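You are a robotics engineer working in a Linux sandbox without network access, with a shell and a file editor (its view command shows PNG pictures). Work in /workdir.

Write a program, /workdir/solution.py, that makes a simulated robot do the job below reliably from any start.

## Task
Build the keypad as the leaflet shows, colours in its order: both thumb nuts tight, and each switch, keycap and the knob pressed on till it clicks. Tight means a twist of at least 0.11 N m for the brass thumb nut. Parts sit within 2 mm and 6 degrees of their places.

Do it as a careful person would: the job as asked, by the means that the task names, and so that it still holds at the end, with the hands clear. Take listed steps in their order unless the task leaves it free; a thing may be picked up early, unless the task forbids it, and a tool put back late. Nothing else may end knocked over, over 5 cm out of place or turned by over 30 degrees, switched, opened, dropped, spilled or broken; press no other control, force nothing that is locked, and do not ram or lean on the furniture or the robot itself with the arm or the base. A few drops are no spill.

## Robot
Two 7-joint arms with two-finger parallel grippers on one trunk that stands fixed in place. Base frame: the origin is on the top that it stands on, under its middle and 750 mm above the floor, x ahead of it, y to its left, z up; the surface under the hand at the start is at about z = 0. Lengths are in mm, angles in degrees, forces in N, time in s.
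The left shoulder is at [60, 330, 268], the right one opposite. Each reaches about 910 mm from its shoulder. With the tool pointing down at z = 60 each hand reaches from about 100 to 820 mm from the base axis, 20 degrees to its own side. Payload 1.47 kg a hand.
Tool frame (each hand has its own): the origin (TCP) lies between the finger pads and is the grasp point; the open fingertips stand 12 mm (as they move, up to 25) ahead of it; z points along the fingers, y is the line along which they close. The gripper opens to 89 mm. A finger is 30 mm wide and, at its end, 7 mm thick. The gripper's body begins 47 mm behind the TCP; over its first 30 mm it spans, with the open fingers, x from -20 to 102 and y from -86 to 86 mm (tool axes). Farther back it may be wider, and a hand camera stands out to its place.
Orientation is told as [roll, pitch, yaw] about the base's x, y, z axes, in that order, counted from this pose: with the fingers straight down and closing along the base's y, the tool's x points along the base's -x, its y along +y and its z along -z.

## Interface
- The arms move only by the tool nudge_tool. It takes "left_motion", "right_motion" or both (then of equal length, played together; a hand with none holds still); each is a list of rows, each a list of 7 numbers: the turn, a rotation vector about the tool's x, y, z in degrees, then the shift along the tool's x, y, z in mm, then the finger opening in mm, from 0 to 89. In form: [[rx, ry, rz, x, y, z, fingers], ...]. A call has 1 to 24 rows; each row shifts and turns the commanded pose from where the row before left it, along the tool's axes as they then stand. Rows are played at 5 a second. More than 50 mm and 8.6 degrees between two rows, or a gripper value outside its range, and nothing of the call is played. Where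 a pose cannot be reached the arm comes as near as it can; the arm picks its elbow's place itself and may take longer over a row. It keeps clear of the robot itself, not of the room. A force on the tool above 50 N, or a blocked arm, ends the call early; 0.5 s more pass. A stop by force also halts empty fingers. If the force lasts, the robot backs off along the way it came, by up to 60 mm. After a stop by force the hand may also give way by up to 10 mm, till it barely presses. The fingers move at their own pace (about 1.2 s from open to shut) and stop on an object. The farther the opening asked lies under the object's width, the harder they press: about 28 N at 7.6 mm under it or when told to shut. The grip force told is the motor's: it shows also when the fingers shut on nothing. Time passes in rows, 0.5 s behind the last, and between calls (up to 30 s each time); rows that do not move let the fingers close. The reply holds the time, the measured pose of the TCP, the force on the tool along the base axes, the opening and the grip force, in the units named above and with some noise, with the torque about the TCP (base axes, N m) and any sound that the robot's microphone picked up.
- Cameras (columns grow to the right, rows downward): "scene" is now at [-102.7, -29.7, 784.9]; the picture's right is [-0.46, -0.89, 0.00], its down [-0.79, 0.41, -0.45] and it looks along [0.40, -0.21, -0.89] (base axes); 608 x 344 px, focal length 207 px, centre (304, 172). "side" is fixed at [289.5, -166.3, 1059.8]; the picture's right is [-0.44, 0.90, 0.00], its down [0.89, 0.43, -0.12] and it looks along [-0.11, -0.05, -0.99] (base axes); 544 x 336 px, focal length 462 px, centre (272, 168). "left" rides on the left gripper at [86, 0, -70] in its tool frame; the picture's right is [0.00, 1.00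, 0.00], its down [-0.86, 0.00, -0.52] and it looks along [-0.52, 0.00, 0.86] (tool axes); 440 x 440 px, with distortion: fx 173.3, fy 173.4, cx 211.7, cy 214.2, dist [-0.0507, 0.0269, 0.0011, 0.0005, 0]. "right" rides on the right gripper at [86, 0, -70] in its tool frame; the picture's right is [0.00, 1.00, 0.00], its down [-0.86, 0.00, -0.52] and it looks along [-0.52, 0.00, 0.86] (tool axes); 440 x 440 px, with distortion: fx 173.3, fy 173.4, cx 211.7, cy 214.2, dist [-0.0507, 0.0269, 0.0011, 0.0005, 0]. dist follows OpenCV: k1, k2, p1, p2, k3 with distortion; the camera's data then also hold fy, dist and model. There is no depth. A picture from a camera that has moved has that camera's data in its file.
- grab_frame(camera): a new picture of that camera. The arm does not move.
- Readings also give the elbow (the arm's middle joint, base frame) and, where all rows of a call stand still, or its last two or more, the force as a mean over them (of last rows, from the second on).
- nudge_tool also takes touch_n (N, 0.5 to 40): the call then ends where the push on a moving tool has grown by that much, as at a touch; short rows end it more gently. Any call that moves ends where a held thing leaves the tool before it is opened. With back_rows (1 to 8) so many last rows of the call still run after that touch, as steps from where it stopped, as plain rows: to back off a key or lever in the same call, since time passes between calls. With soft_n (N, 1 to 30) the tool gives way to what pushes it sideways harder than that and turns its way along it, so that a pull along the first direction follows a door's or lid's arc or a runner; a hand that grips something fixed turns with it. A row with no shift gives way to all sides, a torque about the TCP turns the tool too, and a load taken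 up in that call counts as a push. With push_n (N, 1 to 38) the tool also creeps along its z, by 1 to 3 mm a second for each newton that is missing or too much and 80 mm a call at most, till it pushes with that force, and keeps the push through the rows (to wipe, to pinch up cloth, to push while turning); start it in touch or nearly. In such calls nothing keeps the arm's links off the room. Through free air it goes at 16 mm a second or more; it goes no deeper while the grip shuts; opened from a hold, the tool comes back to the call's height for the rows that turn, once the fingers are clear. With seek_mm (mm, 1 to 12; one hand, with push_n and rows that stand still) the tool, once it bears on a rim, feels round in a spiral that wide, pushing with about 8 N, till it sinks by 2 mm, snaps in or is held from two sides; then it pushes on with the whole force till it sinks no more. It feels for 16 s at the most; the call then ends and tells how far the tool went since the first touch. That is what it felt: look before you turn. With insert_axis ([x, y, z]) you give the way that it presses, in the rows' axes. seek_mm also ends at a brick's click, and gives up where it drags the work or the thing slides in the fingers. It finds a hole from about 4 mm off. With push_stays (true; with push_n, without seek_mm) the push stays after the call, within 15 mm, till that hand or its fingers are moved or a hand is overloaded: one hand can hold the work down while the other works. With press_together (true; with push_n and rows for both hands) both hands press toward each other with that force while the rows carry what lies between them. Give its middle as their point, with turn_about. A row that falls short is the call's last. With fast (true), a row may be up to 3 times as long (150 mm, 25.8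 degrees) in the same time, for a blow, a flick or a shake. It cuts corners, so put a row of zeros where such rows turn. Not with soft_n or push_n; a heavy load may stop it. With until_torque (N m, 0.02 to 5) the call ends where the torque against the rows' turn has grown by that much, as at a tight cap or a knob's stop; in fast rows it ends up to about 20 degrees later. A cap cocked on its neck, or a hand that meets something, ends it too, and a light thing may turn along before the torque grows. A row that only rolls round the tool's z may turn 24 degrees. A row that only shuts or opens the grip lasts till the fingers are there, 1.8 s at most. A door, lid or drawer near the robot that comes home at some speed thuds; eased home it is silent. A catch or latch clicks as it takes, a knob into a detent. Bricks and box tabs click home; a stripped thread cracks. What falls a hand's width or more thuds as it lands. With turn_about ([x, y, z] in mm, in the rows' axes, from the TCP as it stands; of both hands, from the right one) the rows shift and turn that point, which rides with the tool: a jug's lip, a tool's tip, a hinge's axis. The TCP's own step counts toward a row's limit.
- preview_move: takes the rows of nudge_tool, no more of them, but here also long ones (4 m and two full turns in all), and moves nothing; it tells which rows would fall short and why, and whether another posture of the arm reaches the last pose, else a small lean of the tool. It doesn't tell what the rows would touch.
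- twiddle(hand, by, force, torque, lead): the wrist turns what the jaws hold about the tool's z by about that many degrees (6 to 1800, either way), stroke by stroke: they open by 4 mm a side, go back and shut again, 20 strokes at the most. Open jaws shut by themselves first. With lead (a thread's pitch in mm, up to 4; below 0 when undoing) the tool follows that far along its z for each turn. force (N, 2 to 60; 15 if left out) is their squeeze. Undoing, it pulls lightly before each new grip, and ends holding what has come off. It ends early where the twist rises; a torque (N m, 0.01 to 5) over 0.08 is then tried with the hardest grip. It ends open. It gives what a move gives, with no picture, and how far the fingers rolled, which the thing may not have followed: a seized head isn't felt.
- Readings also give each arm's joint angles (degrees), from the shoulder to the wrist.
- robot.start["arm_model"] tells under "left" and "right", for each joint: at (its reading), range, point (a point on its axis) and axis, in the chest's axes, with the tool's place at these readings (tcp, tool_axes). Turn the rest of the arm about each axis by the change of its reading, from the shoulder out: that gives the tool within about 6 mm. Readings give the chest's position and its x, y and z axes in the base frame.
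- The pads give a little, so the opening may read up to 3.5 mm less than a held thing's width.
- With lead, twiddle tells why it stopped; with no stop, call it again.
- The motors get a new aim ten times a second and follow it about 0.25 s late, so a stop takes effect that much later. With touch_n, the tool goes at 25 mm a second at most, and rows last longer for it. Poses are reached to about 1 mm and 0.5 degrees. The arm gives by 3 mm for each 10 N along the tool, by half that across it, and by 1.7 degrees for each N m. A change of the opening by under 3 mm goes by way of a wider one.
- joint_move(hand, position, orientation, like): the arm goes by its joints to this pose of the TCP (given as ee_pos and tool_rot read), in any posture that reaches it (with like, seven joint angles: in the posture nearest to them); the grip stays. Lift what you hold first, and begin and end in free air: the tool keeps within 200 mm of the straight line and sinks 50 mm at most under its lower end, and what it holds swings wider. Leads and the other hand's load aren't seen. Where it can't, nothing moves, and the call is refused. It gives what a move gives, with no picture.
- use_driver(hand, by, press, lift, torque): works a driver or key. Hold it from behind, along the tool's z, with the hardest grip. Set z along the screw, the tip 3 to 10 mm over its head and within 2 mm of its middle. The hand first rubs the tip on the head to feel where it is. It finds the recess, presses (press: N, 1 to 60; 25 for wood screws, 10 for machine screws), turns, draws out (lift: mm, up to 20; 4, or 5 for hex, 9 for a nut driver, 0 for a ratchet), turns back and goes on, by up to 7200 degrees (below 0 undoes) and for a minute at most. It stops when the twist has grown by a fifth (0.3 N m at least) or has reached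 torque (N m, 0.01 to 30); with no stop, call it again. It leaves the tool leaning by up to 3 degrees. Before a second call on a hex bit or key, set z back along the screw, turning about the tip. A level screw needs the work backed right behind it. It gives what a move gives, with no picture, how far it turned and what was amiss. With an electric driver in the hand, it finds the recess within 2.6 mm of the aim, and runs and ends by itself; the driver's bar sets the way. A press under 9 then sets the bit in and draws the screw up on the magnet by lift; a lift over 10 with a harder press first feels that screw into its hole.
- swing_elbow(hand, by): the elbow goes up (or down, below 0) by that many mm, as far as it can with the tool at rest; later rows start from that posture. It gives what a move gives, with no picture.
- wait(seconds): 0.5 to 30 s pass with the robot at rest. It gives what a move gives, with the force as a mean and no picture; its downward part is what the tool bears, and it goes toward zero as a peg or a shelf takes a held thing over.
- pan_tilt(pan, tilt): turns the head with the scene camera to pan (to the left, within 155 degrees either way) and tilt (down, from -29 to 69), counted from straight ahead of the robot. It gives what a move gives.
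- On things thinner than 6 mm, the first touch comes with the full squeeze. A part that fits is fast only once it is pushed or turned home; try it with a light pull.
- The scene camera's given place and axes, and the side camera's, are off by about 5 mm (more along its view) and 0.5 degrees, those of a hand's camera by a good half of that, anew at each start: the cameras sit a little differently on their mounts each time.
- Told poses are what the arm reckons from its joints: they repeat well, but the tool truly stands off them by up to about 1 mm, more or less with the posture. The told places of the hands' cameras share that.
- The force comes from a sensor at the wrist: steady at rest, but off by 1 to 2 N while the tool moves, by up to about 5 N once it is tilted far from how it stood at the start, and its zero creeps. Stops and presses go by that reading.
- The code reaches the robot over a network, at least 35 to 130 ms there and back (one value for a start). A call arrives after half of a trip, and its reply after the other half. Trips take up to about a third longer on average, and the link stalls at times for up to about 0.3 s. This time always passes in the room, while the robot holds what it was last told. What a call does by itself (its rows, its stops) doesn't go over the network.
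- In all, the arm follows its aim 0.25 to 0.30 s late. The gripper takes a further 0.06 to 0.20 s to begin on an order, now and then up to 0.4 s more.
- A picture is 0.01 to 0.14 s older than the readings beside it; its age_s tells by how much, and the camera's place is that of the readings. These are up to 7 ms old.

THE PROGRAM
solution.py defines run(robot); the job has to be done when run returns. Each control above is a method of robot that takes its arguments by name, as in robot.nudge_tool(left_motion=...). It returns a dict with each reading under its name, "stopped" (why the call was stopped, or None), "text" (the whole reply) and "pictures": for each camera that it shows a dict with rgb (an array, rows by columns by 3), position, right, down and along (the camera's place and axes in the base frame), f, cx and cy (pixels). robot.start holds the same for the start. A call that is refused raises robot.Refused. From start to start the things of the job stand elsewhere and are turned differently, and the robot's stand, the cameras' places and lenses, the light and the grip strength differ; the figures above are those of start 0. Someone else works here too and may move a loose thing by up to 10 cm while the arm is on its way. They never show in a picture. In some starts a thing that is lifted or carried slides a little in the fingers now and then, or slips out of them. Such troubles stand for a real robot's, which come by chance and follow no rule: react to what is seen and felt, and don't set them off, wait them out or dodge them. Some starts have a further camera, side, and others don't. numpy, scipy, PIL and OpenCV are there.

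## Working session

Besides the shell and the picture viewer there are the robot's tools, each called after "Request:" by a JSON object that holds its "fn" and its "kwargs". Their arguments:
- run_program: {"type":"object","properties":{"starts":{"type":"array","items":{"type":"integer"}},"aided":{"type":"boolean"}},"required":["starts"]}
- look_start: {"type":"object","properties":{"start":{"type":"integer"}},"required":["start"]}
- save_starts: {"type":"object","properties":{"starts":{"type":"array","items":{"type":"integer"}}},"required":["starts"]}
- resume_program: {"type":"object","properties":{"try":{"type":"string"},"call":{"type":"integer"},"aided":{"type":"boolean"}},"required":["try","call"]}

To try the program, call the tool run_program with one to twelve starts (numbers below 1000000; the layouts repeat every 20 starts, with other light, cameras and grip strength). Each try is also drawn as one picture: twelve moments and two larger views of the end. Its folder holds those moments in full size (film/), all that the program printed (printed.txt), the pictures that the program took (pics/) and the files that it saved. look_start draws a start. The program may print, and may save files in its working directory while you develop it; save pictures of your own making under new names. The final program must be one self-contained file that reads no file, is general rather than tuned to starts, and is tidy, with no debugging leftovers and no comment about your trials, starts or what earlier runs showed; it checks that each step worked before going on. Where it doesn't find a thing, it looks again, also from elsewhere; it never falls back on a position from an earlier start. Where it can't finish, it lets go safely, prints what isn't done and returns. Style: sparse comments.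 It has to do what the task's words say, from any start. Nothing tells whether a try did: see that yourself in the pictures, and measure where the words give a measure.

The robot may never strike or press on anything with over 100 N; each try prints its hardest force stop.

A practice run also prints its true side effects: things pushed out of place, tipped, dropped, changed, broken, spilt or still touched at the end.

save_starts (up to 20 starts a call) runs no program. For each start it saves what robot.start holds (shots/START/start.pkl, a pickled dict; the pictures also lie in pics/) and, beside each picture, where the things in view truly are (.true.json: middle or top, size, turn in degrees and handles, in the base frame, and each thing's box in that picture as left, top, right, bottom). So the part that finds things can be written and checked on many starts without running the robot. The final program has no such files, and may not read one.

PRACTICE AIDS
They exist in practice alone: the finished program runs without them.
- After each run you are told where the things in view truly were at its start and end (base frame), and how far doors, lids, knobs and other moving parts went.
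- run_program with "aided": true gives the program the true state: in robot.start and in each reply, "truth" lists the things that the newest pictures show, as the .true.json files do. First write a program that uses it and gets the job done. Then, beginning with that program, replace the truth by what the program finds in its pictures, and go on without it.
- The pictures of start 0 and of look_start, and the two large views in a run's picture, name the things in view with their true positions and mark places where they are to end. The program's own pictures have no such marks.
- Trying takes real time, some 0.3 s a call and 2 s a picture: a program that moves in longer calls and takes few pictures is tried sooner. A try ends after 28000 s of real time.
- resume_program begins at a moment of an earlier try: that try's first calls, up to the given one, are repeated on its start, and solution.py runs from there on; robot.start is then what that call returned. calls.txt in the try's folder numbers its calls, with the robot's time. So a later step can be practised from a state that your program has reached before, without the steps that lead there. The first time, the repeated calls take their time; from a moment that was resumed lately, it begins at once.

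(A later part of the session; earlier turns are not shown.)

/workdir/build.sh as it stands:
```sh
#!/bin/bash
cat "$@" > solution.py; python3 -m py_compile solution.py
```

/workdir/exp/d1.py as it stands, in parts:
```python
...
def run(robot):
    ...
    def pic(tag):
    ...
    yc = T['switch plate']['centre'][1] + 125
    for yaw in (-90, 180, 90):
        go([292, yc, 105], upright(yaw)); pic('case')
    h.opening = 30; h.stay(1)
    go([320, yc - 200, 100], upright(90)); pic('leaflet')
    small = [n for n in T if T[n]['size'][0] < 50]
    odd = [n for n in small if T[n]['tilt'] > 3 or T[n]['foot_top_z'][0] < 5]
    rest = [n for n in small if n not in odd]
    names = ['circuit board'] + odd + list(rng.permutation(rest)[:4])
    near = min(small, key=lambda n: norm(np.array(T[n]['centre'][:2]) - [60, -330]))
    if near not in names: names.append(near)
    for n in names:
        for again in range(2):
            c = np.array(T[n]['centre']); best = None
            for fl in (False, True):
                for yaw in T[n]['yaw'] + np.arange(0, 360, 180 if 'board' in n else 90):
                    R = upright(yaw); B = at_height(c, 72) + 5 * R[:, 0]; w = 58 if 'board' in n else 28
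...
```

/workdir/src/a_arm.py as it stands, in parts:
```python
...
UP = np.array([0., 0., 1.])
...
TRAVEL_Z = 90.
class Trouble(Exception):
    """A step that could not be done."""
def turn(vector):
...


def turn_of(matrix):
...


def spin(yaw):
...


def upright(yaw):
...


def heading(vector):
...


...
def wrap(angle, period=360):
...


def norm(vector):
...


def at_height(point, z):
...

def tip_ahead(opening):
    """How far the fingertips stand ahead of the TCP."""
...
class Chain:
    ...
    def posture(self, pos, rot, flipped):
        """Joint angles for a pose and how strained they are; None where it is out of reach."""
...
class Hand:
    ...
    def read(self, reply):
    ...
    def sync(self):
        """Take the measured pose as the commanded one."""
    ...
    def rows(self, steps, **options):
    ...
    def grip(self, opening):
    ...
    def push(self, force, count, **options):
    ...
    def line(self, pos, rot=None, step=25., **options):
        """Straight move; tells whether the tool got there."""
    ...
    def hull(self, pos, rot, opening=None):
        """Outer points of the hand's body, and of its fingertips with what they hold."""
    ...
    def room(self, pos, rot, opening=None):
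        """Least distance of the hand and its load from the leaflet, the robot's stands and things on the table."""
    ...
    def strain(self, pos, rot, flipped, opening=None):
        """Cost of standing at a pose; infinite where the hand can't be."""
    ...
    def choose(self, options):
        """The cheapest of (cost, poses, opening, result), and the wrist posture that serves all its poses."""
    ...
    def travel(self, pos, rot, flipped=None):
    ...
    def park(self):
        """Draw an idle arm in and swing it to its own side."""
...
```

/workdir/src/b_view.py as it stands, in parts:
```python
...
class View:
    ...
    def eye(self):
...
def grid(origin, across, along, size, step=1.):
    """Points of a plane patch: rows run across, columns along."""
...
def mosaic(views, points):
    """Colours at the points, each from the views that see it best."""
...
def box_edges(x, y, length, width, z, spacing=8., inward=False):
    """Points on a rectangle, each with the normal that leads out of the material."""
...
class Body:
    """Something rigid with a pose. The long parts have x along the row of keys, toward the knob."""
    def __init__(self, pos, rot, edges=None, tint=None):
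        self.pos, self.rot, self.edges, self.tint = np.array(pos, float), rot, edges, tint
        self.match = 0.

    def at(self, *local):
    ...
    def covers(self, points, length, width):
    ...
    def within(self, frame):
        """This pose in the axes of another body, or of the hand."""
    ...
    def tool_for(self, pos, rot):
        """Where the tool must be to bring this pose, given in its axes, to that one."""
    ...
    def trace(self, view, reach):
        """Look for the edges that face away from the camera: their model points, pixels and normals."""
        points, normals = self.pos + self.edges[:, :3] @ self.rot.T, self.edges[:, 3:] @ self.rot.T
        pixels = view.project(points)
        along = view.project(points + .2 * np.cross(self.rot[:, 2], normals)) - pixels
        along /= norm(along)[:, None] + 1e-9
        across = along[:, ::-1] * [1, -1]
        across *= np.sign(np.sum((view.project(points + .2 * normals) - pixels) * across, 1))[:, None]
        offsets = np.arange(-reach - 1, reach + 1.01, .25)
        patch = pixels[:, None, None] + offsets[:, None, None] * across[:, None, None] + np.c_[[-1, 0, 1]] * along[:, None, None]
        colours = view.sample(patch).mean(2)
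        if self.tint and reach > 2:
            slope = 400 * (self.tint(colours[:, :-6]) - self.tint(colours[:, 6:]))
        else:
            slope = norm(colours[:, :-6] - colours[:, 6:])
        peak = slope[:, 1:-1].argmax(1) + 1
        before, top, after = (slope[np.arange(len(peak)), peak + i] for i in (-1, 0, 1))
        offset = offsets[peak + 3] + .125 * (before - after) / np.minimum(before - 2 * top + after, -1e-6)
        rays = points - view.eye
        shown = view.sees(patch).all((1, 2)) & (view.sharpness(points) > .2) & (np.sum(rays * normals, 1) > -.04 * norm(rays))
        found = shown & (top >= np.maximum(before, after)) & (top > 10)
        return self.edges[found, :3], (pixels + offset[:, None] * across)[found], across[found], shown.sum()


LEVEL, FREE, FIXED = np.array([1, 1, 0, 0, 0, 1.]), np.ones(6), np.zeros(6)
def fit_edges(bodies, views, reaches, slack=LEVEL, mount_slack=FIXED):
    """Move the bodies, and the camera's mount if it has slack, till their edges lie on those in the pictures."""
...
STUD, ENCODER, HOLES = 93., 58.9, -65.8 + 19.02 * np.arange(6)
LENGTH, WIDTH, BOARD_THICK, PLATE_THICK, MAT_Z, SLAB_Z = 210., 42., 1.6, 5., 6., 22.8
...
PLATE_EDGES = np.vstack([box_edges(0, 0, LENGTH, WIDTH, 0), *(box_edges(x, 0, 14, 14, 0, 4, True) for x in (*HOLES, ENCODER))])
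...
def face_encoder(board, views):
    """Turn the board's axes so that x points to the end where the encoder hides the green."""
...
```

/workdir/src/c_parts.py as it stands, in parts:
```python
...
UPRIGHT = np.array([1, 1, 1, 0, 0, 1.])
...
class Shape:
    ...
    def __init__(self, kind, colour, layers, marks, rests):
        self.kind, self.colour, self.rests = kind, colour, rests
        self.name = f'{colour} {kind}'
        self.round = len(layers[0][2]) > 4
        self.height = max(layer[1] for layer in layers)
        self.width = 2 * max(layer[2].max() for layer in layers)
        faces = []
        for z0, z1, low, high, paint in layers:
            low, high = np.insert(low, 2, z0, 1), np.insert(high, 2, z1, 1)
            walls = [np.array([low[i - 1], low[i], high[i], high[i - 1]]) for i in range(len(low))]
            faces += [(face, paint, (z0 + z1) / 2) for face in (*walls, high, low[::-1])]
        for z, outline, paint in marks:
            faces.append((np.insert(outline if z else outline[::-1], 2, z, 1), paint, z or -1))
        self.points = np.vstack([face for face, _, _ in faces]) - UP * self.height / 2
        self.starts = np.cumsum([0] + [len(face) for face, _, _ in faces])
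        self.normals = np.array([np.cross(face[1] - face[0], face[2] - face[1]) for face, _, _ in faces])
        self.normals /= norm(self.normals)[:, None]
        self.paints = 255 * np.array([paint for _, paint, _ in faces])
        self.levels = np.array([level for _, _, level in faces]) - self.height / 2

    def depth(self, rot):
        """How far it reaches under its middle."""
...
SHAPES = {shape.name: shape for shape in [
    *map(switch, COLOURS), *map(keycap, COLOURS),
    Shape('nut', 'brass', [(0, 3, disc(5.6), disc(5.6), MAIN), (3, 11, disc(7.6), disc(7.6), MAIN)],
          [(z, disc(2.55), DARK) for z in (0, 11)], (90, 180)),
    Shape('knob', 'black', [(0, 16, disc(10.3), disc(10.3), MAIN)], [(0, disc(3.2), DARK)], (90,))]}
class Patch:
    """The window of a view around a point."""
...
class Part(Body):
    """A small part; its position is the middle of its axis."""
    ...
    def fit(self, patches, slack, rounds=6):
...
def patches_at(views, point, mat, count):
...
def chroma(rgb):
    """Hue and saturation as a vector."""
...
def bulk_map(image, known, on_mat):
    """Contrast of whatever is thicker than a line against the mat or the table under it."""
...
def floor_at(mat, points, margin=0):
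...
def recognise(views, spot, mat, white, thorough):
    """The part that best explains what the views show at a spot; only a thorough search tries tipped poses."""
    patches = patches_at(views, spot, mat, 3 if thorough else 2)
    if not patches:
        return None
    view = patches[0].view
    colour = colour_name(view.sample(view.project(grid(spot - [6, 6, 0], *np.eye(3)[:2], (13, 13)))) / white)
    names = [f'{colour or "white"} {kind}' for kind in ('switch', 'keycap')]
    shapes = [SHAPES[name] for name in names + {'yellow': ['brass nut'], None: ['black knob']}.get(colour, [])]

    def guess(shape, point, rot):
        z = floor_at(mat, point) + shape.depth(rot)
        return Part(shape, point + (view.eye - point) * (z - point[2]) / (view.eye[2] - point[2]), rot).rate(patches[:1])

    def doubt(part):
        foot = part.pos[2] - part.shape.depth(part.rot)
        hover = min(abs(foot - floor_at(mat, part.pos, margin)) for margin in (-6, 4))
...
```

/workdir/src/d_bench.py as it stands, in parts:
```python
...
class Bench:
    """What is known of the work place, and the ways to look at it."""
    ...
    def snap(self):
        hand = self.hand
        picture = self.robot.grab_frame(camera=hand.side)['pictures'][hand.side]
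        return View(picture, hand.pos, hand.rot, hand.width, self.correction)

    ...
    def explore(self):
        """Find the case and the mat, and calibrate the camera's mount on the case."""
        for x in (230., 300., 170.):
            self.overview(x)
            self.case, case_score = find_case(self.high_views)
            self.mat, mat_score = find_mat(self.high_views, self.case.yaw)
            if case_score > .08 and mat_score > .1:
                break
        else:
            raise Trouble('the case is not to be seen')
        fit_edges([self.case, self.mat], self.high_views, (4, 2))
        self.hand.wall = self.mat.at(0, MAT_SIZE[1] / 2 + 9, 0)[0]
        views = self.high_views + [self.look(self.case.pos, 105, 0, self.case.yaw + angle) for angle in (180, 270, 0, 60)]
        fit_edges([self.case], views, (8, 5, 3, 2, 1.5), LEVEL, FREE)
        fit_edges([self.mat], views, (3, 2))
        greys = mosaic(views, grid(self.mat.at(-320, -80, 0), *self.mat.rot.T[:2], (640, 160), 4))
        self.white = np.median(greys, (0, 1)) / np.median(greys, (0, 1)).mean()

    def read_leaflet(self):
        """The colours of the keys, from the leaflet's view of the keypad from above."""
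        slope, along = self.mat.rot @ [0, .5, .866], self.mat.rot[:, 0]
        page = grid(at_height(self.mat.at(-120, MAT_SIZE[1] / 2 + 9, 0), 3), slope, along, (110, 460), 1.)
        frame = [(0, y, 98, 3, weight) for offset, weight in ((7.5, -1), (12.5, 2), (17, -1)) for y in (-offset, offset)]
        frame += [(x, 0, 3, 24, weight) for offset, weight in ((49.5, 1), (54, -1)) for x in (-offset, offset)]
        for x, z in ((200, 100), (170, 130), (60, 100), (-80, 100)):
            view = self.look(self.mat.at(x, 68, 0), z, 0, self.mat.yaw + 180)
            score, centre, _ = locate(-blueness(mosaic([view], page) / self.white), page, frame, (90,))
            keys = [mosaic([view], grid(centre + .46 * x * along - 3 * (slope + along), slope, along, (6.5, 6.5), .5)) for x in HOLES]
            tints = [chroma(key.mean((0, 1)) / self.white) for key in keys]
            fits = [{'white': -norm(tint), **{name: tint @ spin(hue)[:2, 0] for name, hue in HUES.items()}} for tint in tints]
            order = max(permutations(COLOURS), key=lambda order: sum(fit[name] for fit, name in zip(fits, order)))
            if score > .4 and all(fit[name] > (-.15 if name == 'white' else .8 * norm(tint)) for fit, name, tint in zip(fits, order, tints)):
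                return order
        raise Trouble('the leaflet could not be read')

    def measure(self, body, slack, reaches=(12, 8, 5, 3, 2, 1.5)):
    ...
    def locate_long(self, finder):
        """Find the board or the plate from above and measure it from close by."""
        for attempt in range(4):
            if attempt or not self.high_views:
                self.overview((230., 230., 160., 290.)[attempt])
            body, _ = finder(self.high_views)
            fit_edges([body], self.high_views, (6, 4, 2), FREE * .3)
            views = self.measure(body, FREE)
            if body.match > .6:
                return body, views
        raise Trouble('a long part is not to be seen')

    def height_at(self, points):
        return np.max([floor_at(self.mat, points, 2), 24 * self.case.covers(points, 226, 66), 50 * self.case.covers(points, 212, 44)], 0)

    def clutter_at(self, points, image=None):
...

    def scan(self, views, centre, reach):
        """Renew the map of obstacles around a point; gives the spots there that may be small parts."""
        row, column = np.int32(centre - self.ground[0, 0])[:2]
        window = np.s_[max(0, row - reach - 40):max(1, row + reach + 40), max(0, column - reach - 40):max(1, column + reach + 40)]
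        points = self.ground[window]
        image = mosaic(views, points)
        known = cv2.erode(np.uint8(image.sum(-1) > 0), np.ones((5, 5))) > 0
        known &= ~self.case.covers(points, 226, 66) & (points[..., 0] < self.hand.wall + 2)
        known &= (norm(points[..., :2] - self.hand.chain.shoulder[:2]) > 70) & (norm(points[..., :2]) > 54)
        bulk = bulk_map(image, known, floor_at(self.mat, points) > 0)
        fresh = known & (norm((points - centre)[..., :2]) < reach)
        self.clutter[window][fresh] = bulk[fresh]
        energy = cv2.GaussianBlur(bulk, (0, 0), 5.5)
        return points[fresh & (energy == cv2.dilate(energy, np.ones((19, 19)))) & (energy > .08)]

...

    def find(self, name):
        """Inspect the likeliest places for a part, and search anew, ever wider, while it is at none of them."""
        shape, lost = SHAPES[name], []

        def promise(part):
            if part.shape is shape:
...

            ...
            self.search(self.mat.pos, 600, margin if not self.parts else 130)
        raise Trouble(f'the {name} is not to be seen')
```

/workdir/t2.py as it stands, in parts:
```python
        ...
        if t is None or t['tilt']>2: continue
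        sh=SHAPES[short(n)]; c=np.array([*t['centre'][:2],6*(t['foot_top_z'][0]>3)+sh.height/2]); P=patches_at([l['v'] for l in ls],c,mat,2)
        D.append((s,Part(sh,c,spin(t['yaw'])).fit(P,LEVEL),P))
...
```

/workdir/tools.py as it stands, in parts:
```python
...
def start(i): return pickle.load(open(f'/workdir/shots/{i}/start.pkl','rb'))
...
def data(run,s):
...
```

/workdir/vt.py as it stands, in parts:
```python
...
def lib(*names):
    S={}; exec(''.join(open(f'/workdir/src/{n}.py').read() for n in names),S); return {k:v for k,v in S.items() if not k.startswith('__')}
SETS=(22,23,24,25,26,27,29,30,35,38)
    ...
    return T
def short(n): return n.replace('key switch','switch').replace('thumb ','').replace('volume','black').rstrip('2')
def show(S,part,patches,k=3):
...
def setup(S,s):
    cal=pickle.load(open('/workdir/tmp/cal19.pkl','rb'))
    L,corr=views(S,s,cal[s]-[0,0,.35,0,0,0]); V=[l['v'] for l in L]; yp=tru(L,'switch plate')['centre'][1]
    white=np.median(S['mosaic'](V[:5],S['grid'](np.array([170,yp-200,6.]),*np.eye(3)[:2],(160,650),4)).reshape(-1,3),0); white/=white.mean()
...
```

```bash
cd /workdir; python3 - <<'E'
d=open('src/d_bench.py').read()
d=d.replace('''            tints = [chroma(key.mean((0, 1)) / self.white) for key in keys]
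''','''            paper = np.median(mosaic([view], grid(centre - 25 * along + 17 * slope, slope, along, (6, 50))), (0, 1)) + 1
            tints = [chroma(key.mean((0, 1)) / paper) for key in keys]
''')
d=d.replace('''        return np.max([floor_at(self.mat, points, 2), 24 * self.case.covers(points, 226, 66), 50 * self.case.covers(points, 212, 44)], 0)
''','''        top = 24 if self.keypad is None else 50
        return np.max([floor_at(self.mat, points, 2), 24 * self.case.covers(points, 226, 66), top * self.case.covers(points, 212, 44)], 0)
''')
d=d.replace("def scan(self, views, centre, reach):","def scan(self, views, centre, reach, ignored=None):")
d=d.replace('''        bulk = bulk_map(''','''        if ignored:
            known &= ~ignored.covers(points, LENGTH + 12, WIDTH + 12)
        bulk = bulk_map(''')
d+='''
    def free_places(self, near):
        """Clear places on the mat, the nearest first."""
        crowd = cv2.dilate(self.clutter, cv2.getStructuringElement(cv2.MORPH_ELLIPSE, (57, 57)))
        points = self.ground[::20, ::20].reshape(-1, 3)
        points = points[(floor_at(self.mat, points, -22) > 0) & ~self.case.covers(points, 290, 130)]
        costs = 400 * np.maximum(.07, self.clutter_at(points, crowd)) + .05 * norm(points - near)
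        return [(costs[i], at_height(points[i], MAT_Z)) for i in np.argsort(costs)[:24]]
'''
open('src/d_bench.py','w').write(d)
E
cat > src/e_job.py <<'E'


# ---------------------------------------------------------------- gripping

BOARD_TOP, PLATE_TOP, STUD_TOP = 25.6, 30.6, 40.
# Per kind: width in the fingers, fingertips above its foot, its foot when home, the top of what it goes on, push.
FITS = {'switch': (13.5, 7.5, 25.7, PLATE_TOP, 6), 'keycap': (17.6, 4, 37, 41, 4),
        'nut': (15.5, 4, 35.5, STUD_TOP, 4), 'knob': (20.8, 6, 31.6, 45, 8)}
FINGER = np.array([[x * half, y, z] for x in np.linspace(-1, 1, 7)
                   for half, y, z in ((13, 0, 0), (13, 7, 0), (16, 0, -4), (16, 8, -4), (16, 11, -12), (16, 17, -30))])


def board_grips(board):
    """Grips are (cost, point between the fingertips, tool axes, width, opening). The thin board is taken by its encoder."""
    return [(cost, board.at(ENCODER, 0, 1.2), board.rot @ upright(yaw), 12, 26) for yaw, cost in ((0, 0), (180, 45), (90, 70), (-90, 70))]


def plate_grips(plate):
    return [(.5 * abs(x) + 58 - opening, plate.at(x, 0, -4.3), plate.rot @ upright(yaw), WIDTH, opening)
            for x, yaw, opening in product((0, -20, 20, -45, 45, -70, 70), (0, 180), (58, 50))]


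def upright_grips(part):
    """Keys are held off centre, so that the fingers will stay clear of the key that was set before."""
    width, rise = FITS[part.shape.kind][:2]
    offsets, turns = (((0,), 15), ((6, -6, 9, -9), 90))[not part.shape.round]
    foot = part.at(0, 0, rise - part.shape.height / 2)
    return [(2 * abs(offset) + 3 * (offset < 0) + 2 * (11 - gap), foot + offset * upright(yaw)[:, 0], upright(yaw), width, part.shape.width + gap)
            for yaw, offset, gap in product(part.yaw + np.arange(0, 360, turns), offsets, (11, 6))]


def lean_of(axis):
    """Pitch of the tool that would stand this axis, given in the tool's axes, upright."""
    return np.degrees(np.arctan2(axis[0], -axis[2]))


def tipped_grips(part):
    axis = part.rot[:, 2]
    level = np.cross(axis, UP) if part.tilt < 170 else part.rot[:, 0]
    sides = [level / norm(level)] if part.shape.round else [side for side in part.rot.T[:2] if abs(side[2]) < .6]
    grips = []
    for side, sign, pitch, offset, gap in product(sides, (1, -1), (0, -15, 15), (0, -6, 6), (12, 7)):
        down = side * side[2] - UP
        down /= norm(down)
        rot = np.column_stack([np.cross(sign * side, down), sign * side, down]) @ turn([0, pitch, 0])
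        lean = lean_of(axis @ rot)
        cost = 2 * abs(lean - np.clip(lean, -20, 60)) + .3 * abs(pitch) + .3 * abs(lean) + 2 * abs(offset) + 2 * (12 - gap)
        grips.append((cost, part.pos + rot @ [offset, 0, 3], rot, part.shape.width, part.shape.width + gap))
    return grips


class Job:
    def __init__(self, robot):
        self.robot = robot
        self.hand = Hand(robot, 'right')
        self.bench = Bench(robot, self.hand)
        self.held = self.source = None

    def plan(self, body, grips, goal):
        """The best grip that is clear of obstacles and lets the arm reach the goal: (body in the tool, width, opening), posture."""
        options = []
        for cost, point, rot, width, opening in grips:
            local = FINGER + [0, opening / 2, 0]
            fingers = point + np.vstack([local, local * [1, -1, 1]]) @ rot.T
            lack = max(0, np.max(self.bench.height_at(fingers) + 1.2 - fingers[:, 2]))
            clutter = self.bench.clutter_at(fingers[fingers[:, 2] < 24 - lack])
            if lack < 4.5:
                pos = point + (lack / rot[2, 2] - tip_ahead(width)) * rot[:, 2]
                held = body.within(Body(pos, rot))
                cost += 10 * lack + 300 * clutter.max(initial=0) + 8 * clutter.sum()
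                options.append((cost, [(pos, rot), (pos - 45 * rot[:, 2], rot), *goal(held)], opening, (held, width, opening)))
        return self.hand.choose(options)

    def take(self, body, grips, goal, stayed, outline):
        """Go over the best grip, make sure that the thing still lies there, and lift it."""
        hand = self.hand
        (held, width, opening), flipped = self.plan(body, grips, goal)
        pos, rot = held.tool_for(body.pos, body.rot)
        if abs(hand.opening - opening) > 3 or hand.opening < opening:
            hand.grip(opening)
        hand.travel(pos - 45 * rot[:, 2], rot, flipped)
        if not stayed(self.bench.snap()):
            raise Trouble('it has moved')
        pos, rot = held.tool_for(body.pos, body.rot)
        hand.line(pos - 20 * rot[:, 2], rot, step=14)
        if not hand.line(pos, rot, step=5, touch_n=4) and norm(hand.pos - pos) > 2:
            hand.line(hand.aim - 30 * rot[:, 2])
            self.bench.shun(pos, rot, opening)
            raise Trouble('the fingers met something')
        held.pos += (pos - hand.pos) @ rot * [1, 0, 1]
        hand.grip(0)
        if abs(hand.width - width) > 2.5:
            hand.grip(opening)
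            raise Trouble('the fingers did not get it')
        self.held, self.source, hand.load = held, body, held.pos + outline @ held.rot.T
        self.bench.forget(body)
        hand.rise(max(TRAVEL_Z, hand.pos[2] + 50))
        self.check_grip()

    def check_grip(self):
        if self.hand.width < 8:
            self.held, self.hand.load = None, np.zeros((0, 3))
            raise Trouble('it slipped out of the fingers')

    def release(self, gap=9):
        hand = self.hand
        hand.grip(hand.width + gap)
        self.held, hand.load = None, np.zeros((0, 3))

    def in_hand(self, edges=None, tint=None):
        return Body(self.hand.pos + self.hand.rot @ self.held.pos, self.hand.rot @ self.held.rot, edges, tint)

    def set_down(self):
        """Put a long part back where it lay, a small one as upright as can be on a free place."""
        hand, held, source = self.hand, self.held, self.source
        if isinstance(source, Part):
            lean, options = lean_of(held.rot[:, 2]), []
            for (cost, place), yaw, share in product(self.bench.free_places(hand.pos), range(0, 360, 30), (1, .8, 0)):
                rot = upright(yaw) @ turn([0, share * np.clip(lean, -20, 60), 0])
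                pos = at_height(place - rot @ held.pos, MAT_Z + .5)
                pos[2] -= min((FINGER + [0, 0, tip_ahead(hand.width)]) @ rot[2]).clip(max=rot[2] @ held.pos - source.shape.depth(rot @ held.rot))
                body = hand.hull(pos, rot)[0]
                if np.min(body[:, 2] - self.bench.height_at(body)) > 12:
                    options.append((cost + 4 * (1 - share) * abs(lean), [(pos, rot), (pos + 55 * UP, rot)], None, (pos, rot)))
            (pos, rot), _ = hand.choose(options)
        else:
            pos, rot = held.tool_for(source.pos, source.rot)
        hand.travel(pos + 55 * UP, rot)
        hand.line(pos + 12 * UP, rot)
        hand.line(pos, rot, step=3, touch_n=3)
        if isinstance(source, Part):
            self.bench.expect(source.shape, self.in_hand().pos)
        self.release()
        hand.line(hand.aim - 25 * rot[:, 2] + 10 * UP, step=12)
        hand.rise()

    # ------------------------------------------------------------ board and plate

    def lay(self, finder, grips, top, thick):
        """Put the board or the plate over the studs."""
        hand, bench = self.hand, self.bench
        body, views = bench.locate_long(finder)
        if finder is find_board:
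            face_encoder(body, views)
        if bench.lies_home(body, top):
            return body
        bench.scan(views, body.pos, 130, body)

        def stayed(view):
            return bench.refit(body, views, view)

        def goal(held):
            return [held.tool_for(at_height(bench.case.pos, z), bench.case.rot) for z in (top, 65)]

        bench.high_views = bench.high_views if finder is find_board else []
        self.take(body, grips(body), goal, stayed, box_edges(0, 0, LENGTH + 4, WIDTH + 4, -thick, 20)[:, :3])
        while hand.room(hand.pos, hand.rot) < 5 and hand.pos[2] < 200:
            hand.rise(hand.pos[2] + 40)
        hand.travel(*goal(self.held)[1])
        self.check_grip()
        carried = self.in_hand(body.edges, body.tint)
        fit_edges([carried], [bench.snap()], (5, 3, 2, 1.5), FREE * .1)
        self.held = carried.within(hand)
        for x, y in ((0, 0), (.8, 0), (-.8, 0), (0, .7), (0, -.7), (1.6, 0), (-1.6, 0)):
            pos, rot = self.held.tool_for(at_height(bench.case.at(x, y, 0), STUD_TOP + thick + 3), bench.case.rot)
            hand.line(pos, rot, step=10)
            hand.line(pos - (STUD_TOP + thick + 3 - top) * UP, rot, step=2, touch_n=3)
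            if self.in_hand().pos[2] < top + 3:
                break
        else:
            raise Trouble('it would not go over the studs')
        self.release(12)
        hand.rise()
        body.pos, body.rot = at_height(bench.case.pos, top), bench.case.rot
        bench.measure(body, FREE)
        if not bench.lies_home(body, top):
            bench.high_views = []
            raise Trouble('it does not lie flat on the case')
        return body

    def mount_board(self):
        self.lay(find_board, board_grips, BOARD_TOP, BOARD_THICK)

    def mount_plate(self):
        plate = self.lay(find_plate, plate_grips, PLATE_TOP, PLATE_THICK)
        self.bench.keypad = Body(at_height(plate.pos, PLATE_TOP), spin(plate.yaw), PLATE_EDGES)

    # ------------------------------------------------------------ the small parts

    def pose_over(self, held, x, foot, shape):
        """Tool pose that brings a held part over a place of the row, the fingers' overhang toward the knob."""
        keypad = self.bench.keypad
        rot = keypad.rot @ upright(180 * (held.pos[0] < 3))
        return at_height(keypad.at(x, 0, 0), foot + shape.height / 2) - rot @ held.pos, rot

    def fetch(self, name, x):
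        """Get a part into the fingers, upright; one that lies tipped is first stood up."""
        bench = self.bench
        for _ in range(5):
            part, views = bench.find(name)
            outline = part.shape.points[::8]

            def stayed(view):
                return bench.confirm(part, views, view)

            if part.tilt < 8:
                return self.take(part, upright_grips(part), lambda held: [self.pose_over(held, x, 35, part.shape)], stayed, outline)
            self.take(part, tipped_grips(part), lambda held: [], stayed, outline)
            self.set_down()
        raise Trouble('it would not stand upright')

    def foot_height(self):
        return self.in_hand().pos[2] - self.source.shape.height / 2

    def bring(self, name, x):
        """Fetch a part and lower it softly into its place."""
        hand, bench, shape = self.hand, self.bench, SHAPES[name]
        _, _, home, entry, force = FITS[shape.kind]
        self.fetch(name, x)
        pos, rot = self.pose_over(self.held, x, 62, shape)
        views = []
        for place in (pos - 70 * rot[:, 0], pos):
            if hand.strain(place, rot, hand.flipped) < np.inf:
                hand.travel(place, rot)
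                self.check_grip()
                views.append(bench.snap())
        bench.track_keypad(views, x if shape.kind in ('switch', 'nut') else None)
        self.check_hold(views)
        hand.line(*self.pose_over(self.held, x, entry + 8, shape), step=12)
        hand.line(*self.pose_over(self.held, x, entry + 2, shape), step=4)
        self.check_grip()
        hand.sounds.clear()
        hand.push(force, 12)
        for _ in range(2):
            if self.foot_height() > home + 2.5 and not self.clicked:
                hand.push(*((force, 8) if shape.kind == 'keycap' else (9, 8)), **({} if shape.kind == 'keycap' else {'seek_mm': 3}))
        if self.foot_height() > home + 2.5 and not self.clicked:
            hand.push(1, 3)
            raise Trouble('it would not go in')
        hand.push(1, 3)

    def check_hold(self, views):
        pass

    @property
    def clicked(self):
        return [sound for sound in self.hand.sounds if sound in ('snap', 'pop')][-1:] == ['snap']

    def snap_on(self, name, x):
        """Set a switch, a keycap or the knob, and press on it with shut fingers till it clicks."""
        hand, shape = self.hand, SHAPES[name]
        self.bring(name, x)
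        held, outline, home = self.held, hand.load, FITS[shape.kind][2]
        self.release()
        hand.line(hand.aim + (shape.height + 3) * UP, step=10)
        for force in (12, 16):
            if not self.clicked:
                hand.grip(0)
                pos, rot = self.pose_over(held, x, home, shape)
                hand.sync()
                hand.line(at_height(pos, home + shape.height + 4 + tip_ahead(0)), rot, step=8)
                hand.push(4, 5)
                hand.push(force, 6)
                hand.push(1, 4)
                hand.line(hand.aim + 8 * UP)
        if not self.clicked:
            hand.grip(shape.width + 9)
            hand.sync()
            hand.line(*self.pose_over(held, x, home + 1, shape), step=5, touch_n=4)
            hand.grip(0)
            self.held, hand.load = held, outline
            raise Trouble('it did not click')
        hand.rise()

    def roll_to(self, angle, **options):
        by = angle - self.hand.joints[6]
        count = int(abs(by) / 24) + 1
        self.hand.rows([np.array([0, 0, by / count, 0, 0, 0])] * count, **options)
        return by

    def screw_on(self, x):
        """Run a thumb nut down its stud in long strokes of the wrist, then tighten it."""
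        hand = self.hand
        self.bring('brass nut', x)
        held, turned = self.held, 0
        for _ in range(10):
            turned = self.roll_to(168, until_torque=.08)
            if 'torque' in hand.stopped:
                break
            hand.grip(26)
            hand.line(hand.aim - turned / 380 * UP)
            self.roll_to(-168)
            hand.grip(0)
        reply = self.robot.twiddle(hand=hand.side, by=720, force=15, torque=.17, lead=1.)
        hand.read(reply)
        hand.sync()
        foot = self.foot_height()
        self.release(0)
        hand.rise()
        if 'rose to the torque' not in reply['text'] or foot > PLATE_TOP + 2.5:
            raise Trouble('it did not get tight')

    # ------------------------------------------------------------ the whole job

    def recover(self):
        """Lift the hand and put down what it holds."""
        self.hand.sync()
        self.hand.rise()
        if self.held and self.hand.width < 8:
            self.held, self.hand.load = None, np.zeros((0, 3))
        if self.held:
            self.set_down()

    def attempt(self, title, step, *arguments):
        for _ in range(6):
            try:
                return step(*arguments)
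            except (Trouble, self.robot.Refused) as error:
                print(f'{title}: {error}')
                self.recover()
        raise Trouble(title)

    def build(self):
        Hand(self.robot, 'left').park()
        self.attempt('finding the case', self.bench.explore)
        order = self.attempt('reading the leaflet', self.bench.read_leaflet)
        self.attempt('the board', self.mount_board)
        self.attempt('the plate', self.mount_plate)
        for x in (-STUD, STUD):
            self.attempt('a thumb nut', self.screw_on, x)
        for name, x in [(f'{colour} {kind}', x) for kind in ('switch', 'keycap') for colour, x in zip(order, HOLES)] + [('black knob', ENCODER)]:
            self.attempt(f'the {name}', self.snap_on, name, x)
        self.hand.rise(200)
E
python3 - <<'E'
d=open('/workdir/src/d_bench.py').read()
d=d.replace('''    def height_at(''','''    def refit(self, body, views, view):
        """Add a new picture to a long part's fit; tells whether it still lay where it was."""
        probe = Body(body.pos, body.rot, body.edges, body.tint)
        fit_edges([probe], [view], (5, 3, 2))
        if probe.match < .4 or max(norm(probe.at(x, 0, 0) - body.at(x, 0, 0)) for x in (-STUD, STUD)) > 2.5:
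            self.high_views = []
            return False
        fit_edges([body], views + [view], (2, 1.5), FREE)
        return True

    def lies_home(self, body, top):
        misses = [body.at(x, 0, 0) - at_height(self.case.at(x, 0, 0), top) for x in (-STUD, STUD)]
        return body.match > .4 and np.all(np.abs(misses) < [2.5, 2.5, 3.5])

    def track_keypad(self, views, first_free):
        """Measure the keypad by the plate's rim and the holes that are still free."""
        keypad = self.keypad
        rim = abs(PLATE_EDGES[:, :2]).max(1) > 20 if False else (abs(PLATE_EDGES[:, 1]) > 10) | (abs(PLATE_EDGES[:, 0]) > 90)
        keypad.edges = PLATE_EDGES[rim | (PLATE_EDGES[:, 0] > (np.inf if first_free is None else first_free - 9))]
        fit_edges([keypad], views, (4, 2, 1.5), LEVEL * .04)

    def height_at(''')
d=d.replace("abs(PLATE_EDGES[:, :2]).max(1) > 20 if False else ","")
d=d.replace('''    def find(self, name):''','''    def confirm(self, part, views, view):
        """Add a new picture to a small part's fit; tells whether it still lay where it was."""
        before, patch = part.pos, Patch(view, part.pos, self.mat)
        patches = patches_at(views, part.pos, self.mat, 2) + [patch]
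        part.fit(patches, FREE if part.tilt > 1 else UPRIGHT)
        floor = min((0, MAT_Z), key=lambda z: abs(part.pos[2] - part.shape.height / 2 - z))
        if part.tilt < 1 and abs(part.pos[2] - part.shape.height / 2 - floor) < 2.5:
            part.pos = at_height(part.pos, floor + part.shape.height / 2)
            part.fit(patches, LEVEL)
        alone = Part(part.shape, part.pos, part.rot).fit([patch], LEVEL)
        return alone.match > .25 and norm(alone.pos - part.pos) < 1.5 and norm((part.pos - before)[:2]) < 3

    def paint(self, points, radius, value):
        for row, column in np.int32(points - self.ground[0, 0])[:, :2].tolist():
            cv2.circle(self.clutter, (column, row), radius, value, -1)

    def shun(self, pos, rot, opening):
        self.paint(pos + np.outer((-1, 1), rot[:, 1]) * (opening / 2 + 4), 4, .3)

    def forget(self, part):
        if part in self.parts:
            self.parts.remove(part)
            self.paint(part.pos[None], 15, 0)

    def expect(self, shape, pos):
        part = Part(shape, at_height(pos, 11), np.eye(3))
        part.match = part.edge = 1
        self.parts.append(part)
        self.paint(pos[None], 10, .3)

    def find(self, name):''')
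open('/workdir/src/d_bench.py','w').write(d)
E
cat > exp/dbg.py <<'E'


import pickle, time
class Spy:
    """Practice wrapper: keeps truth, clock and pictures for offline checks."""
    def __init__(s, robot):
        s.r = robot; s.start = robot.start; s.Refused = robot.Refused; s.T = []; s.clock = robot.start['clock']; s.log = []; s.ev = []; s.out = open('log.txt', 'w'); s.n = 0
    def __getattr__(s, k):
        def call(**kw):
            try: r = getattr(s.r, k)(**kw)
            except s.Refused as e:
                s.say('REFUSED', k, str(e)[:150]); raise
            s.n += 1; s.clock = r.get('clock', s.clock)
            if k == 'grab_frame': s.T = r.get('truth', []); s.pic = r['pictures']['right']
            h = [l for l in r['text'].split('\n') if l.startswith(('heard', 'stopped', 'seek', 'fingers rolled'))]
            if h: s.say('  *', k, {a: b for a, b in kw.items() if not isinstance(b, list) and a != 'hand'}, r.get('right_ee_pos'), r.get('right_wrist_force'), ' | '.join(x[:110] for x in h))
            return r
        return call
    def say(s, *a):
        print('%4.0f #%d' % (s.clock, s.n), *[np.round(x, 2) if isinstance(x, (np.ndarray, float, np.floating)) else x for x in a], file=s.out, flush=True)
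    def true(s, name, near=None):
        c = [t for t in s.T if t['name'].replace('key switch', 'switch').replace('thumb ', '').replace('volume', 'black') == name]
        return min(c, key=lambda t: 0 if near is None else norm(np.array(t['centre']) - near), default=None)

def spy_on(robot):
    np.set_printoptions(suppress=True, linewidth=200)
    R = Spy(robot); job = Job(R); b = job.bench; h = job.hand; tag = ['']
    def hook(obj, name, after=None, before=None):
        f = getattr(obj, name)
        def g(*a, **k):
            t = time.process_time(); tag.append(name)
            if before: before(*a)
            try: r = f(*a, **k)
            finally: tag.pop()
            if after: after(r, time.process_time() - t, *a)
            return r
        setattr(obj, name, g)
    def snapped(v, t):
        R.log.append(dict(tag='/'.join(tag), pos=h.pos, rot=h.rot, q=h.joints, w=h.width, cam={k: v for k, v in R.pic.items() if k != 'rgb'}, truth=R.T, corr=b.correction.copy(), clock=R.clock,
                          held=job.held and (job.held.pos.copy(), job.held.rot, getattr(job.source, 'shape', None) and job.source.shape.name)))
    hook(b, 'snap', snapped)
    def vs(p):
        t = R.true(p.shape.name, p.pos)
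        return (p.shape.name, p.pos, 'tilt', round(p.tilt), 'm', p.match, 'e', p.edge) + (('err', p.pos - t['centre'], 0 if p.shape.round else round(wrap(p.yaw - t['yaw'], 90), 1), t['tilt']) if t else ())
    def tl(n):
        t = R.true(n); return (t['centre'], t['yaw'], t['tilt']) if t else None
    hook(b, 'explore', lambda r, t: R.say('explore', t, b.case.pos, b.case.yaw, b.case.match, b.mat.pos, b.correction, len(R.log)))
    hook(b, 'read_leaflet', lambda r, t: R.say('leaflet', t, r))
    hook(b, 'measure', lambda r, t, body, *a: R.say('measure', t, body.pos, body.yaw, body.tilt, body.match, tl('circuit board' if body.tint else 'switch plate')))
    hook(b, 'refit', lambda r, t, body, *a: R.say('refit', r, body.pos, body.yaw, body.tilt, body.match, tl('circuit board' if body.tint else 'switch plate')))
    hook(b, 'search', lambda r, t, *a: R.say('search', t, a, len(R.log), [(p.shape.name, round(p.credit, 2), *np.int32(p.pos[:2]).tolist()) for p in b.parts]))
    hook(b, 'inspect', lambda r, t, g: R.say('inspect', t, g.shape.name, len(r[1]), *(vs(r[0]) if r[0] else (None, g.pos))))
    hook(b, 'confirm', lambda r, t, p, *a: R.say('confirm', r, *vs(p)))
    hook(b, 'track_keypad', lambda r, t, *a: R.say('keypad', b.keypad.pos, b.keypad.yaw, b.keypad.match, h.flipped))
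    hook(job, 'plan', lambda r, t, *a: R.say('plan', t, r[0][0].pos, r[0][1:], 'flip', r[1], 'yaw', heading(r[0][0].tool_for(a[0].pos, a[0].rot)[1][:, 1]) - 90))
    hook(job, 'take', lambda r, t, *a: R.say('took', h.width))
    hook(h, 'fold', lambda r, t, *a: R.say('fold', *a))
    hook(h, 'push', lambda r, t, *a: R.say('  push', *a, h.pos, h.force, job.held and job.foot_height()))
    hook(job, 'release', before=lambda *a: R.say('release', h.pos, h.force, job.held and job.in_hand().pos, job.held and job.in_hand().tilt))
    def hold(r, t, *a):
        t = R.true(job.source.shape.name, job.in_hand().pos)
        if t: R.say('hold err', (t['centre'] - job.in_hand().pos) @ h.rot, t['tilt'], r)
    hook(job, 'check_hold', hold)
    hook(job, 'set_down', before=lambda: R.say('set down'))
    hook(job, 'recover', before=lambda: R.say('RECOVER'))
    hook(job, 'attempt', before=lambda *a: R.say('==', a[0]))
    fe = globals()['fit_edges']
    def fit_spy(bodies, views, reaches, *a):
        p = bodies[0].pos, bodies[0].rot; fe(bodies, views, reaches, *a)
        if tag[-1] == 'attempt' and job.held: R.say('in hand', (bodies[0].pos - p[0]) @ p[1], turn_of(p[1].T @ bodies[0].rot), bodies[0].match, bodies[0].pos, tl('circuit board' if bodies[0].tint else 'switch plate'))
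    globals()['fit_edges'] = fit_spy
    return R, job

def guarded(R, f):
    import traceback
    try: f()
    except Exception: print(traceback.format_exc()[-900:])
    finally: pickle.dump(R.log, open('log.pkl', 'wb')); R.say('end'); print('clock', R.clock)
E
cat > exp/r1.py <<'E'

def run(robot):
    R, job = spy_on(robot)
    def go():
        Hand(R, 'left').park()
        job.attempt('case', job.bench.explore)
        job.attempt('leaflet', job.bench.read_leaflet)
        job.attempt('board', job.mount_board)
        job.attempt('plate', job.mount_plate)
        job.hand.rise(200)
    guarded(R, go)
E
cat > mk.sh <<'E'
#!/bin/bash
./build.sh src/a_arm.py src/b_view.py src/c_parts.py src/d_bench.py src/e_job.py exp/dbg.py "$@"
E
./mk.sh exp/r1.py
```

```text
(no output)
```

Request:
{"fn": "run_program", "kwargs": {"starts": [0,2], "aided": true}}

```text
start 0: the program ran to its end; ended at 185 s after 140 calls; force stops 0; side effects: none; picture: runs/020_start0/film.png
truly, at the start (base frame, mm): circuit board middle [199.0, -160.0, 26.0], turned -90.0 degrees; switch plate middle [199.0, -410.0, 19.0], turned -90.0 degrees; brass thumb nut middle [175.0, 0.0, 12.0], turned -63.0 degrees; brass thumb nut middle [201.0, -565.0, 12.0], turned -90.0 degrees; green key switch middle [309.0, -490.0, 14.0], turned -86.0 degrees; green keycap middle [276.0, -83.0, 12.0], turned 24.0 degrees; red key switch middle [242.0, -92.0, 14.0], turned 170.0 degrees; red keycap middle [248.0, -432.0, 12.0], turned 23.0 degrees; yellow key switch middle [259.0, -490.0, 14.0], turned -81.0 degrees; yellow keycap middle [262.0, 36.0, 12.0], turned 127.0 degrees; blue key switch middle [310.0, -120.0, 14.0], turned 56.0 degrees; blue keycap middle [319.0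, -421.0, 12.0], turned 42.0 degrees; white key switch middle [306.0, 12.0, 14.0], turned -25.0 degrees; white keycap middle [309.0, -540.0, 12.0], turned -96.0 degrees; purple key switch middle [259.0, -540.0, 14.0], turned -100.0 degrees; purple keycap middle [217.0, -28.0, 12.0], turned -18.0 degrees
truly, at the end (base frame, mm): circuit board middle [294.0, -285.0, 34.0], turned -90.0 degrees; switch plate middle [199.0, -410.0, 19.0], turned -90.0 degrees; brass thumb nut middle [175.0, 0.0, 12.0], turned -63.0 degrees; brass thumb nut middle [201.0, -565.0, 12.0], turned -90.0 degrees; green key switch middle [309.0, -490.0, 14.0], turned -86.0 degrees; green keycap middle [276.0, -83.0, 12.0], turned 24.0 degrees; red key switch middle [242.0, -92.0, 14.0], turned 170.0 degrees; red keycap middle [248.0, -432.0, 12.0], turned 23.0 degrees; yellow key switch middle [259.0, -490.0, 14.0], turned -81.0 degrees; yellow keycap middle [262.0, 36.0, 12.0], turned 127.0 degrees; blue key switch middle [310.0, -120.0, 14.0], turned 56.0 degrees; blue keycap middle [319.0, -421.0, 12.0], turned 42.0 degrees; white key switch middle [306.0, 12.0, 14.0], turned -25.0 degrees; white keycap middle [309.0, -540.0, 12.0], turned -96.0 degrees; purple key switch middle [259.0, -540.0, 14.0], turned -100.0 degrees; purple keycap middle [217.0, -28.0, 12.0], turned -18.0 degrees
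board: it does not lie flat on the case
board: the fingers did not get it
board: the fingers did not get it
board: it has moved
board: it has moved
board: the fingers did not get it
Traceback (most recent call last):
  File "solution.py", line 1482, in guarded
    try: f()
         ~^^
  File "solution.py", line 1492, in go
    job.attempt('board', job.mount_board)
    ~~~~~~~~~~~^^^^^^^^^^^^^^^^^^^^^^^^^^
  File "solution.py", line 1439, in g
    try: r = f(*a, **k)
             ~^^^^^^^^^
  File "solution.py", line 1394, in attempt
    raise Trouble(title)
<run_path>.Trouble: board

clock 184.5

start 2: the program ran to its end; ended at 133 s after 114 calls; force stops 0; side effects: none; picture: runs/020_start2/film.png
truly, at the start (base frame, mm): circuit board middle [168.0, 47.0, 16.0], turned -96.0 degrees; switch plate middle [199.0, -310.0, 19.0], turned -90.0 degrees; brass thumb nut middle [266.0, -31.0, 12.0], turned -115.0 degrees; brass thumb nut middle [250.0, -383.0, 12.0], turned -137.0 degrees; green key switch middle [309.0, -390.0, 14.0], turned -86.0 degrees; green keycap middle [320.0, 138.0, 12.0], turned -23.0 degrees; red key switch middle [309.0, 70.0, 14.0], turned -97.0 degrees; red keycap middle [259.0, -340.0, 12.0], turned -83.0 degrees; yellow key switch middle [259.0, -424.0, 14.0], turned -2.0 degrees; yellow keycap middle [188.0, -176.0, 12.0], turned 19.0 degrees; blue key switch middle [235.0, -105.0, 14.0], turned -140.0 degrees; blue keycap middle [309.0, -340.0, 12.0], turned -87.0 degrees; white key switch middle [110.0, -114.0, 8.0], turned 121.0 degrees; white keycap middle [309.0, -440.0, 12.0], turned -96.0 degrees; purple key switch middle [231.0, -455.0, 14.0], turned 18.0 degrees; purple keycap middle [282.0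, 133.0, 12.0], turned 88.0 degrees
truly, at the end (base frame, mm): circuit board middle [294.0, -185.0, 34.0], turned -90.0 degrees; switch plate middle [199.0, -310.0, 19.0], turned -90.0 degrees; brass thumb nut middle [266.0, -31.0, 12.0], turned -115.0 degrees; brass thumb nut middle [250.0, -383.0, 12.0], turned -137.0 degrees; green key switch middle [309.0, -390.0, 14.0], turned -86.0 degrees; green keycap middle [320.0, 138.0, 12.0], turned -23.0 degrees; red key switch middle [309.0, 70.0, 14.0], turned -97.0 degrees; red keycap middle [259.0, -340.0, 12.0], turned -83.0 degrees; yellow key switch middle [259.0, -424.0, 14.0], turned -2.0 degrees; yellow keycap middle [188.0, -176.0, 12.0], turned 19.0 degrees; blue key switch middle [235.0, -105.0, 14.0], turned -140.0 degrees; blue keycap middle [309.0, -340.0, 12.0], turned -87.0 degrees; white key switch middle [110.0, -114.0, 8.0], turned 121.0 degrees; white keycap middle [309.0, -440.0, 12.0], turned -96.0 degrees; purple key switch middle [231.0, -455.0, 14.0], turned 18.0 degrees; purple keycap middle [282.0, 133.0, 12.0], turned 88.0 degrees
board: it does not lie flat on the case
board: the fingers did not get it
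board: the fingers did not get it
board: the fingers did not get it
board: the fingers did not get it
board: the fingers did not get it
Traceback (most recent call last):
  File "solution.py", line 1482, in guarded
    try: f()
         ~^^
  File "solution.py", line 1492, in go
    job.attempt('board', job.mount_board)
    ~~~~~~~~~~~^^^^^^^^^^^^^^^^^^^^^^^^^^
  File "solution.py", line 1439, in g
    try: r = f(*a, **k)
             ~^^^^^^^^^
  File "solution.py", line 1394, in attempt
    raise Trouble(title)
<run_path>.Trouble: board

clock 132.8
```

```bash
cd /workdir; cut -c1-220 runs/020_start0/log.txt | head -24; echo; cut -c1-220 runs/020_start2/log.txt | head -20
```

```text
   7 #4 == case
  26 #20 explore 1.65 [ 293.17 -284.9    22.8 ] -90.11 0.91 [ 251.04 -284.87    6.  ] [ 0.29  2.49  1.38 -0.28  0.39  0.11] 8
  26 #20 == leaflet
  33 #24 leaflet 0.13 ('green', 'red', 'yellow', 'blue', 'white', 'purple')
  33 #24 == board
  39 #30 measure 0.3 [ 198.97 -160.2    17.55] -90.01 0.97 0.93 ([199.0, -160.0, 26.0], -90.0, 0)
  39 #30 plan 0.04 [58.9  -0.   26.22] (12, 26) flip True yaw -90.01
  50 #33 fold True
  55 #35 refit True [ 199.03 -160.14   17.8 ] -90.02 2.38 0.88 ([199.0, -160.0, 26.0], -90.0, 0)
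  60 #39 took 11.5
  62 #41 in hand [-0.01  0.07 -1.27] [ 0.05  0.17 -0.55] 1.0 [ 293.42 -285.42   63.22] ([294.0, -285.0, 73.0], -90.0, 2)
  65 #43   * nudge_tool {'touch_n': 3} [293.1, -343.7, 66.6] [0.1, -0.1, 0.0] stopped in row 5 (right hand): the force on the tool changed by as much as was asked; the commanded pose now l
  69 #45 release [ 293.7 -344.1   53.3] [-0.5 -0.3  0. ] [ 293.26 -285.57   26.02] 0.06
  74 #51 measure 0.42 [ 293.88 -284.95   29.5 ] -90.12 7.89 0.83 ([294.0, -285.0, 34.0], -90.0, 0)
  74 #51 RECOVER
  96 #69 measure 0.46 [ 293.44 -284.65   29.2 ] -90.04 4.91 0.84 ([294.0, -285.0, 34.0], -90.0, 0)
  96 #69 plan 0.07 [58.9   0.   26.22] (12, 26) flip True yaw -90.02
 100 #72 refit True [ 293.34 -284.49   28.26] -90.06 1.94 0.75 ([294.0, -285.0, 34.0], -90.0, 0)
 105 #76 RECOVER
 112 #82 measure 0.54 [ 293.72 -284.64   29.29] -90.05 3.74 0.89 ([294.0, -285.0, 34.0], -90.0, 0)
 112 #82 plan 0.05 [58.9  -0.   26.22] (12, 26) flip True yaw -90.06
 116 #84 refit True [ 293.76 -284.63   28.93] -90.08 4.15 0.82 ([294.0, -285.0, 34.0], -90.0, 0)
 121 #88 RECOVER
 126 #93 measure 0.44 [ 293.97 -285.     29.86] -89.99 8.9 0.82 ([294.0, -285.0, 34.0], -90.0, 0)

   7 #4 == case
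  26 #20 explore 1.84 [ 292.76 -185.24   22.8 ] -90.21 0.91 [ 250.67 -184.69    6.  ] [-0.99  0.53  0.74 -0.35  0.17  0.26] 8
  26 #20 == leaflet
  33 #24 leaflet 0.15 ('green', 'red', 'yellow', 'blue', 'white', 'purple')
  33 #24 == board
  41 #30 measure 0.48 [168.03  46.37   7.28] -96.4 1.04 0.92 ([168.0, 47.0, 16.0], -96.0, 0)
  41 #30 plan 0.03 [58.9  -0.   26.22] (12, 26) flip False yaw -96.4
  45 #33 refit True [168.08  46.38   7.19] -96.4 0.53 0.93 ([168.0, 47.0, 16.0], -96.0, 0)
  51 #37 took 11.6
  53 #39 in hand [-0.01  0.44 -0.96] [ 0.02  0.15 -0.31] 0.96 [ 293.6  -185.56   64.1 ] ([293.0, -185.0, 74.0], -90.0, 0)
  56 #41 release [ 292.9 -244.3   52.7] [-0.1  0.1 -0.3] [ 293.04 -185.4    25.49] 0.18
  61 #47 measure 0.28 [ 293.02 -185.21   27.88] -90.07 1.27 0.79 ([293.0, -185.0, 34.0], -90.0, 0)
  61 #47 RECOVER
  76 #62 measure 0.27 [ 292.8  -185.05   28.78] -90.02 0.76 0.67 ([293.0, -185.0, 34.0], -90.0, 0)
  76 #62 plan 0.03 [58.9   0.   26.22] (12, 26) flip False yaw -90.02
  79 #65 refit True [ 292.84 -184.93   28.29] -90.12 1.04 0.78 ([293.0, -185.0, 34.0], -90.0, 0)
  85 #69 RECOVER
  89 #74 measure 0.2 [ 293.08 -185.25   28.42] -90.06 5.21 0.78 ([294.0, -185.0, 34.0], -90.0, 0)
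  89 #74 plan 0.02 [58.9   0.   26.22] (12, 26) flip False yaw -90.0
  90 #76 refit True [ 293.24 -185.25   28.08] -90.03 5.34 0.7 ([294.0, -185.0, 34.0], -90.0, 0)
```

```bash
cd /workdir; cat >> vt.py <<'E'

ALL=('a_arm','b_view','c_parts','d_bench','e_job')
def runlog(S,run,s):
    L=data(run,s)
    corr=L[-1]['corr'].copy()
    for l in L: l['v']=S['View'](l['pic'],l['pos'],l['rot'],l['w'],corr)
    return L
E
cat > t5.py <<'E'
from vt import *
src=''.join(open(f'/workdir/src/{n}.py').read() for n in ALL)
for variant in (0,1):
    S={}; exec(src.replace('self.tint and reach > 2','self.tint') if variant else src,S); globals().update({k:v for k,v in S.items() if k[0]!='_'})
    for s in (0,2):
        L=runlog(S,20,s); M=[l for l in L if l['tag'].endswith('measure/snap')]
        for i in range(0,min(8,len(M)),2):
            t=[t for t in M[i]['truth'] if t['name']=='circuit board'][0]
            b=Body(np.array(t['centre'])-[0,0,8.7],spin(t['yaw']),BOARD_EDGES,greenness)
            fit_edges([b],[l['v'] for l in M[i:i+2]],(12,8,5,3,2,1.5),FREE); print(variant,s,b.pos,'%.2f %.1f %.2f'%(b.yaw,b.tilt,b.match),t['foot_top_z'])
E
python3 t5.py
```

```text
(no output)
```

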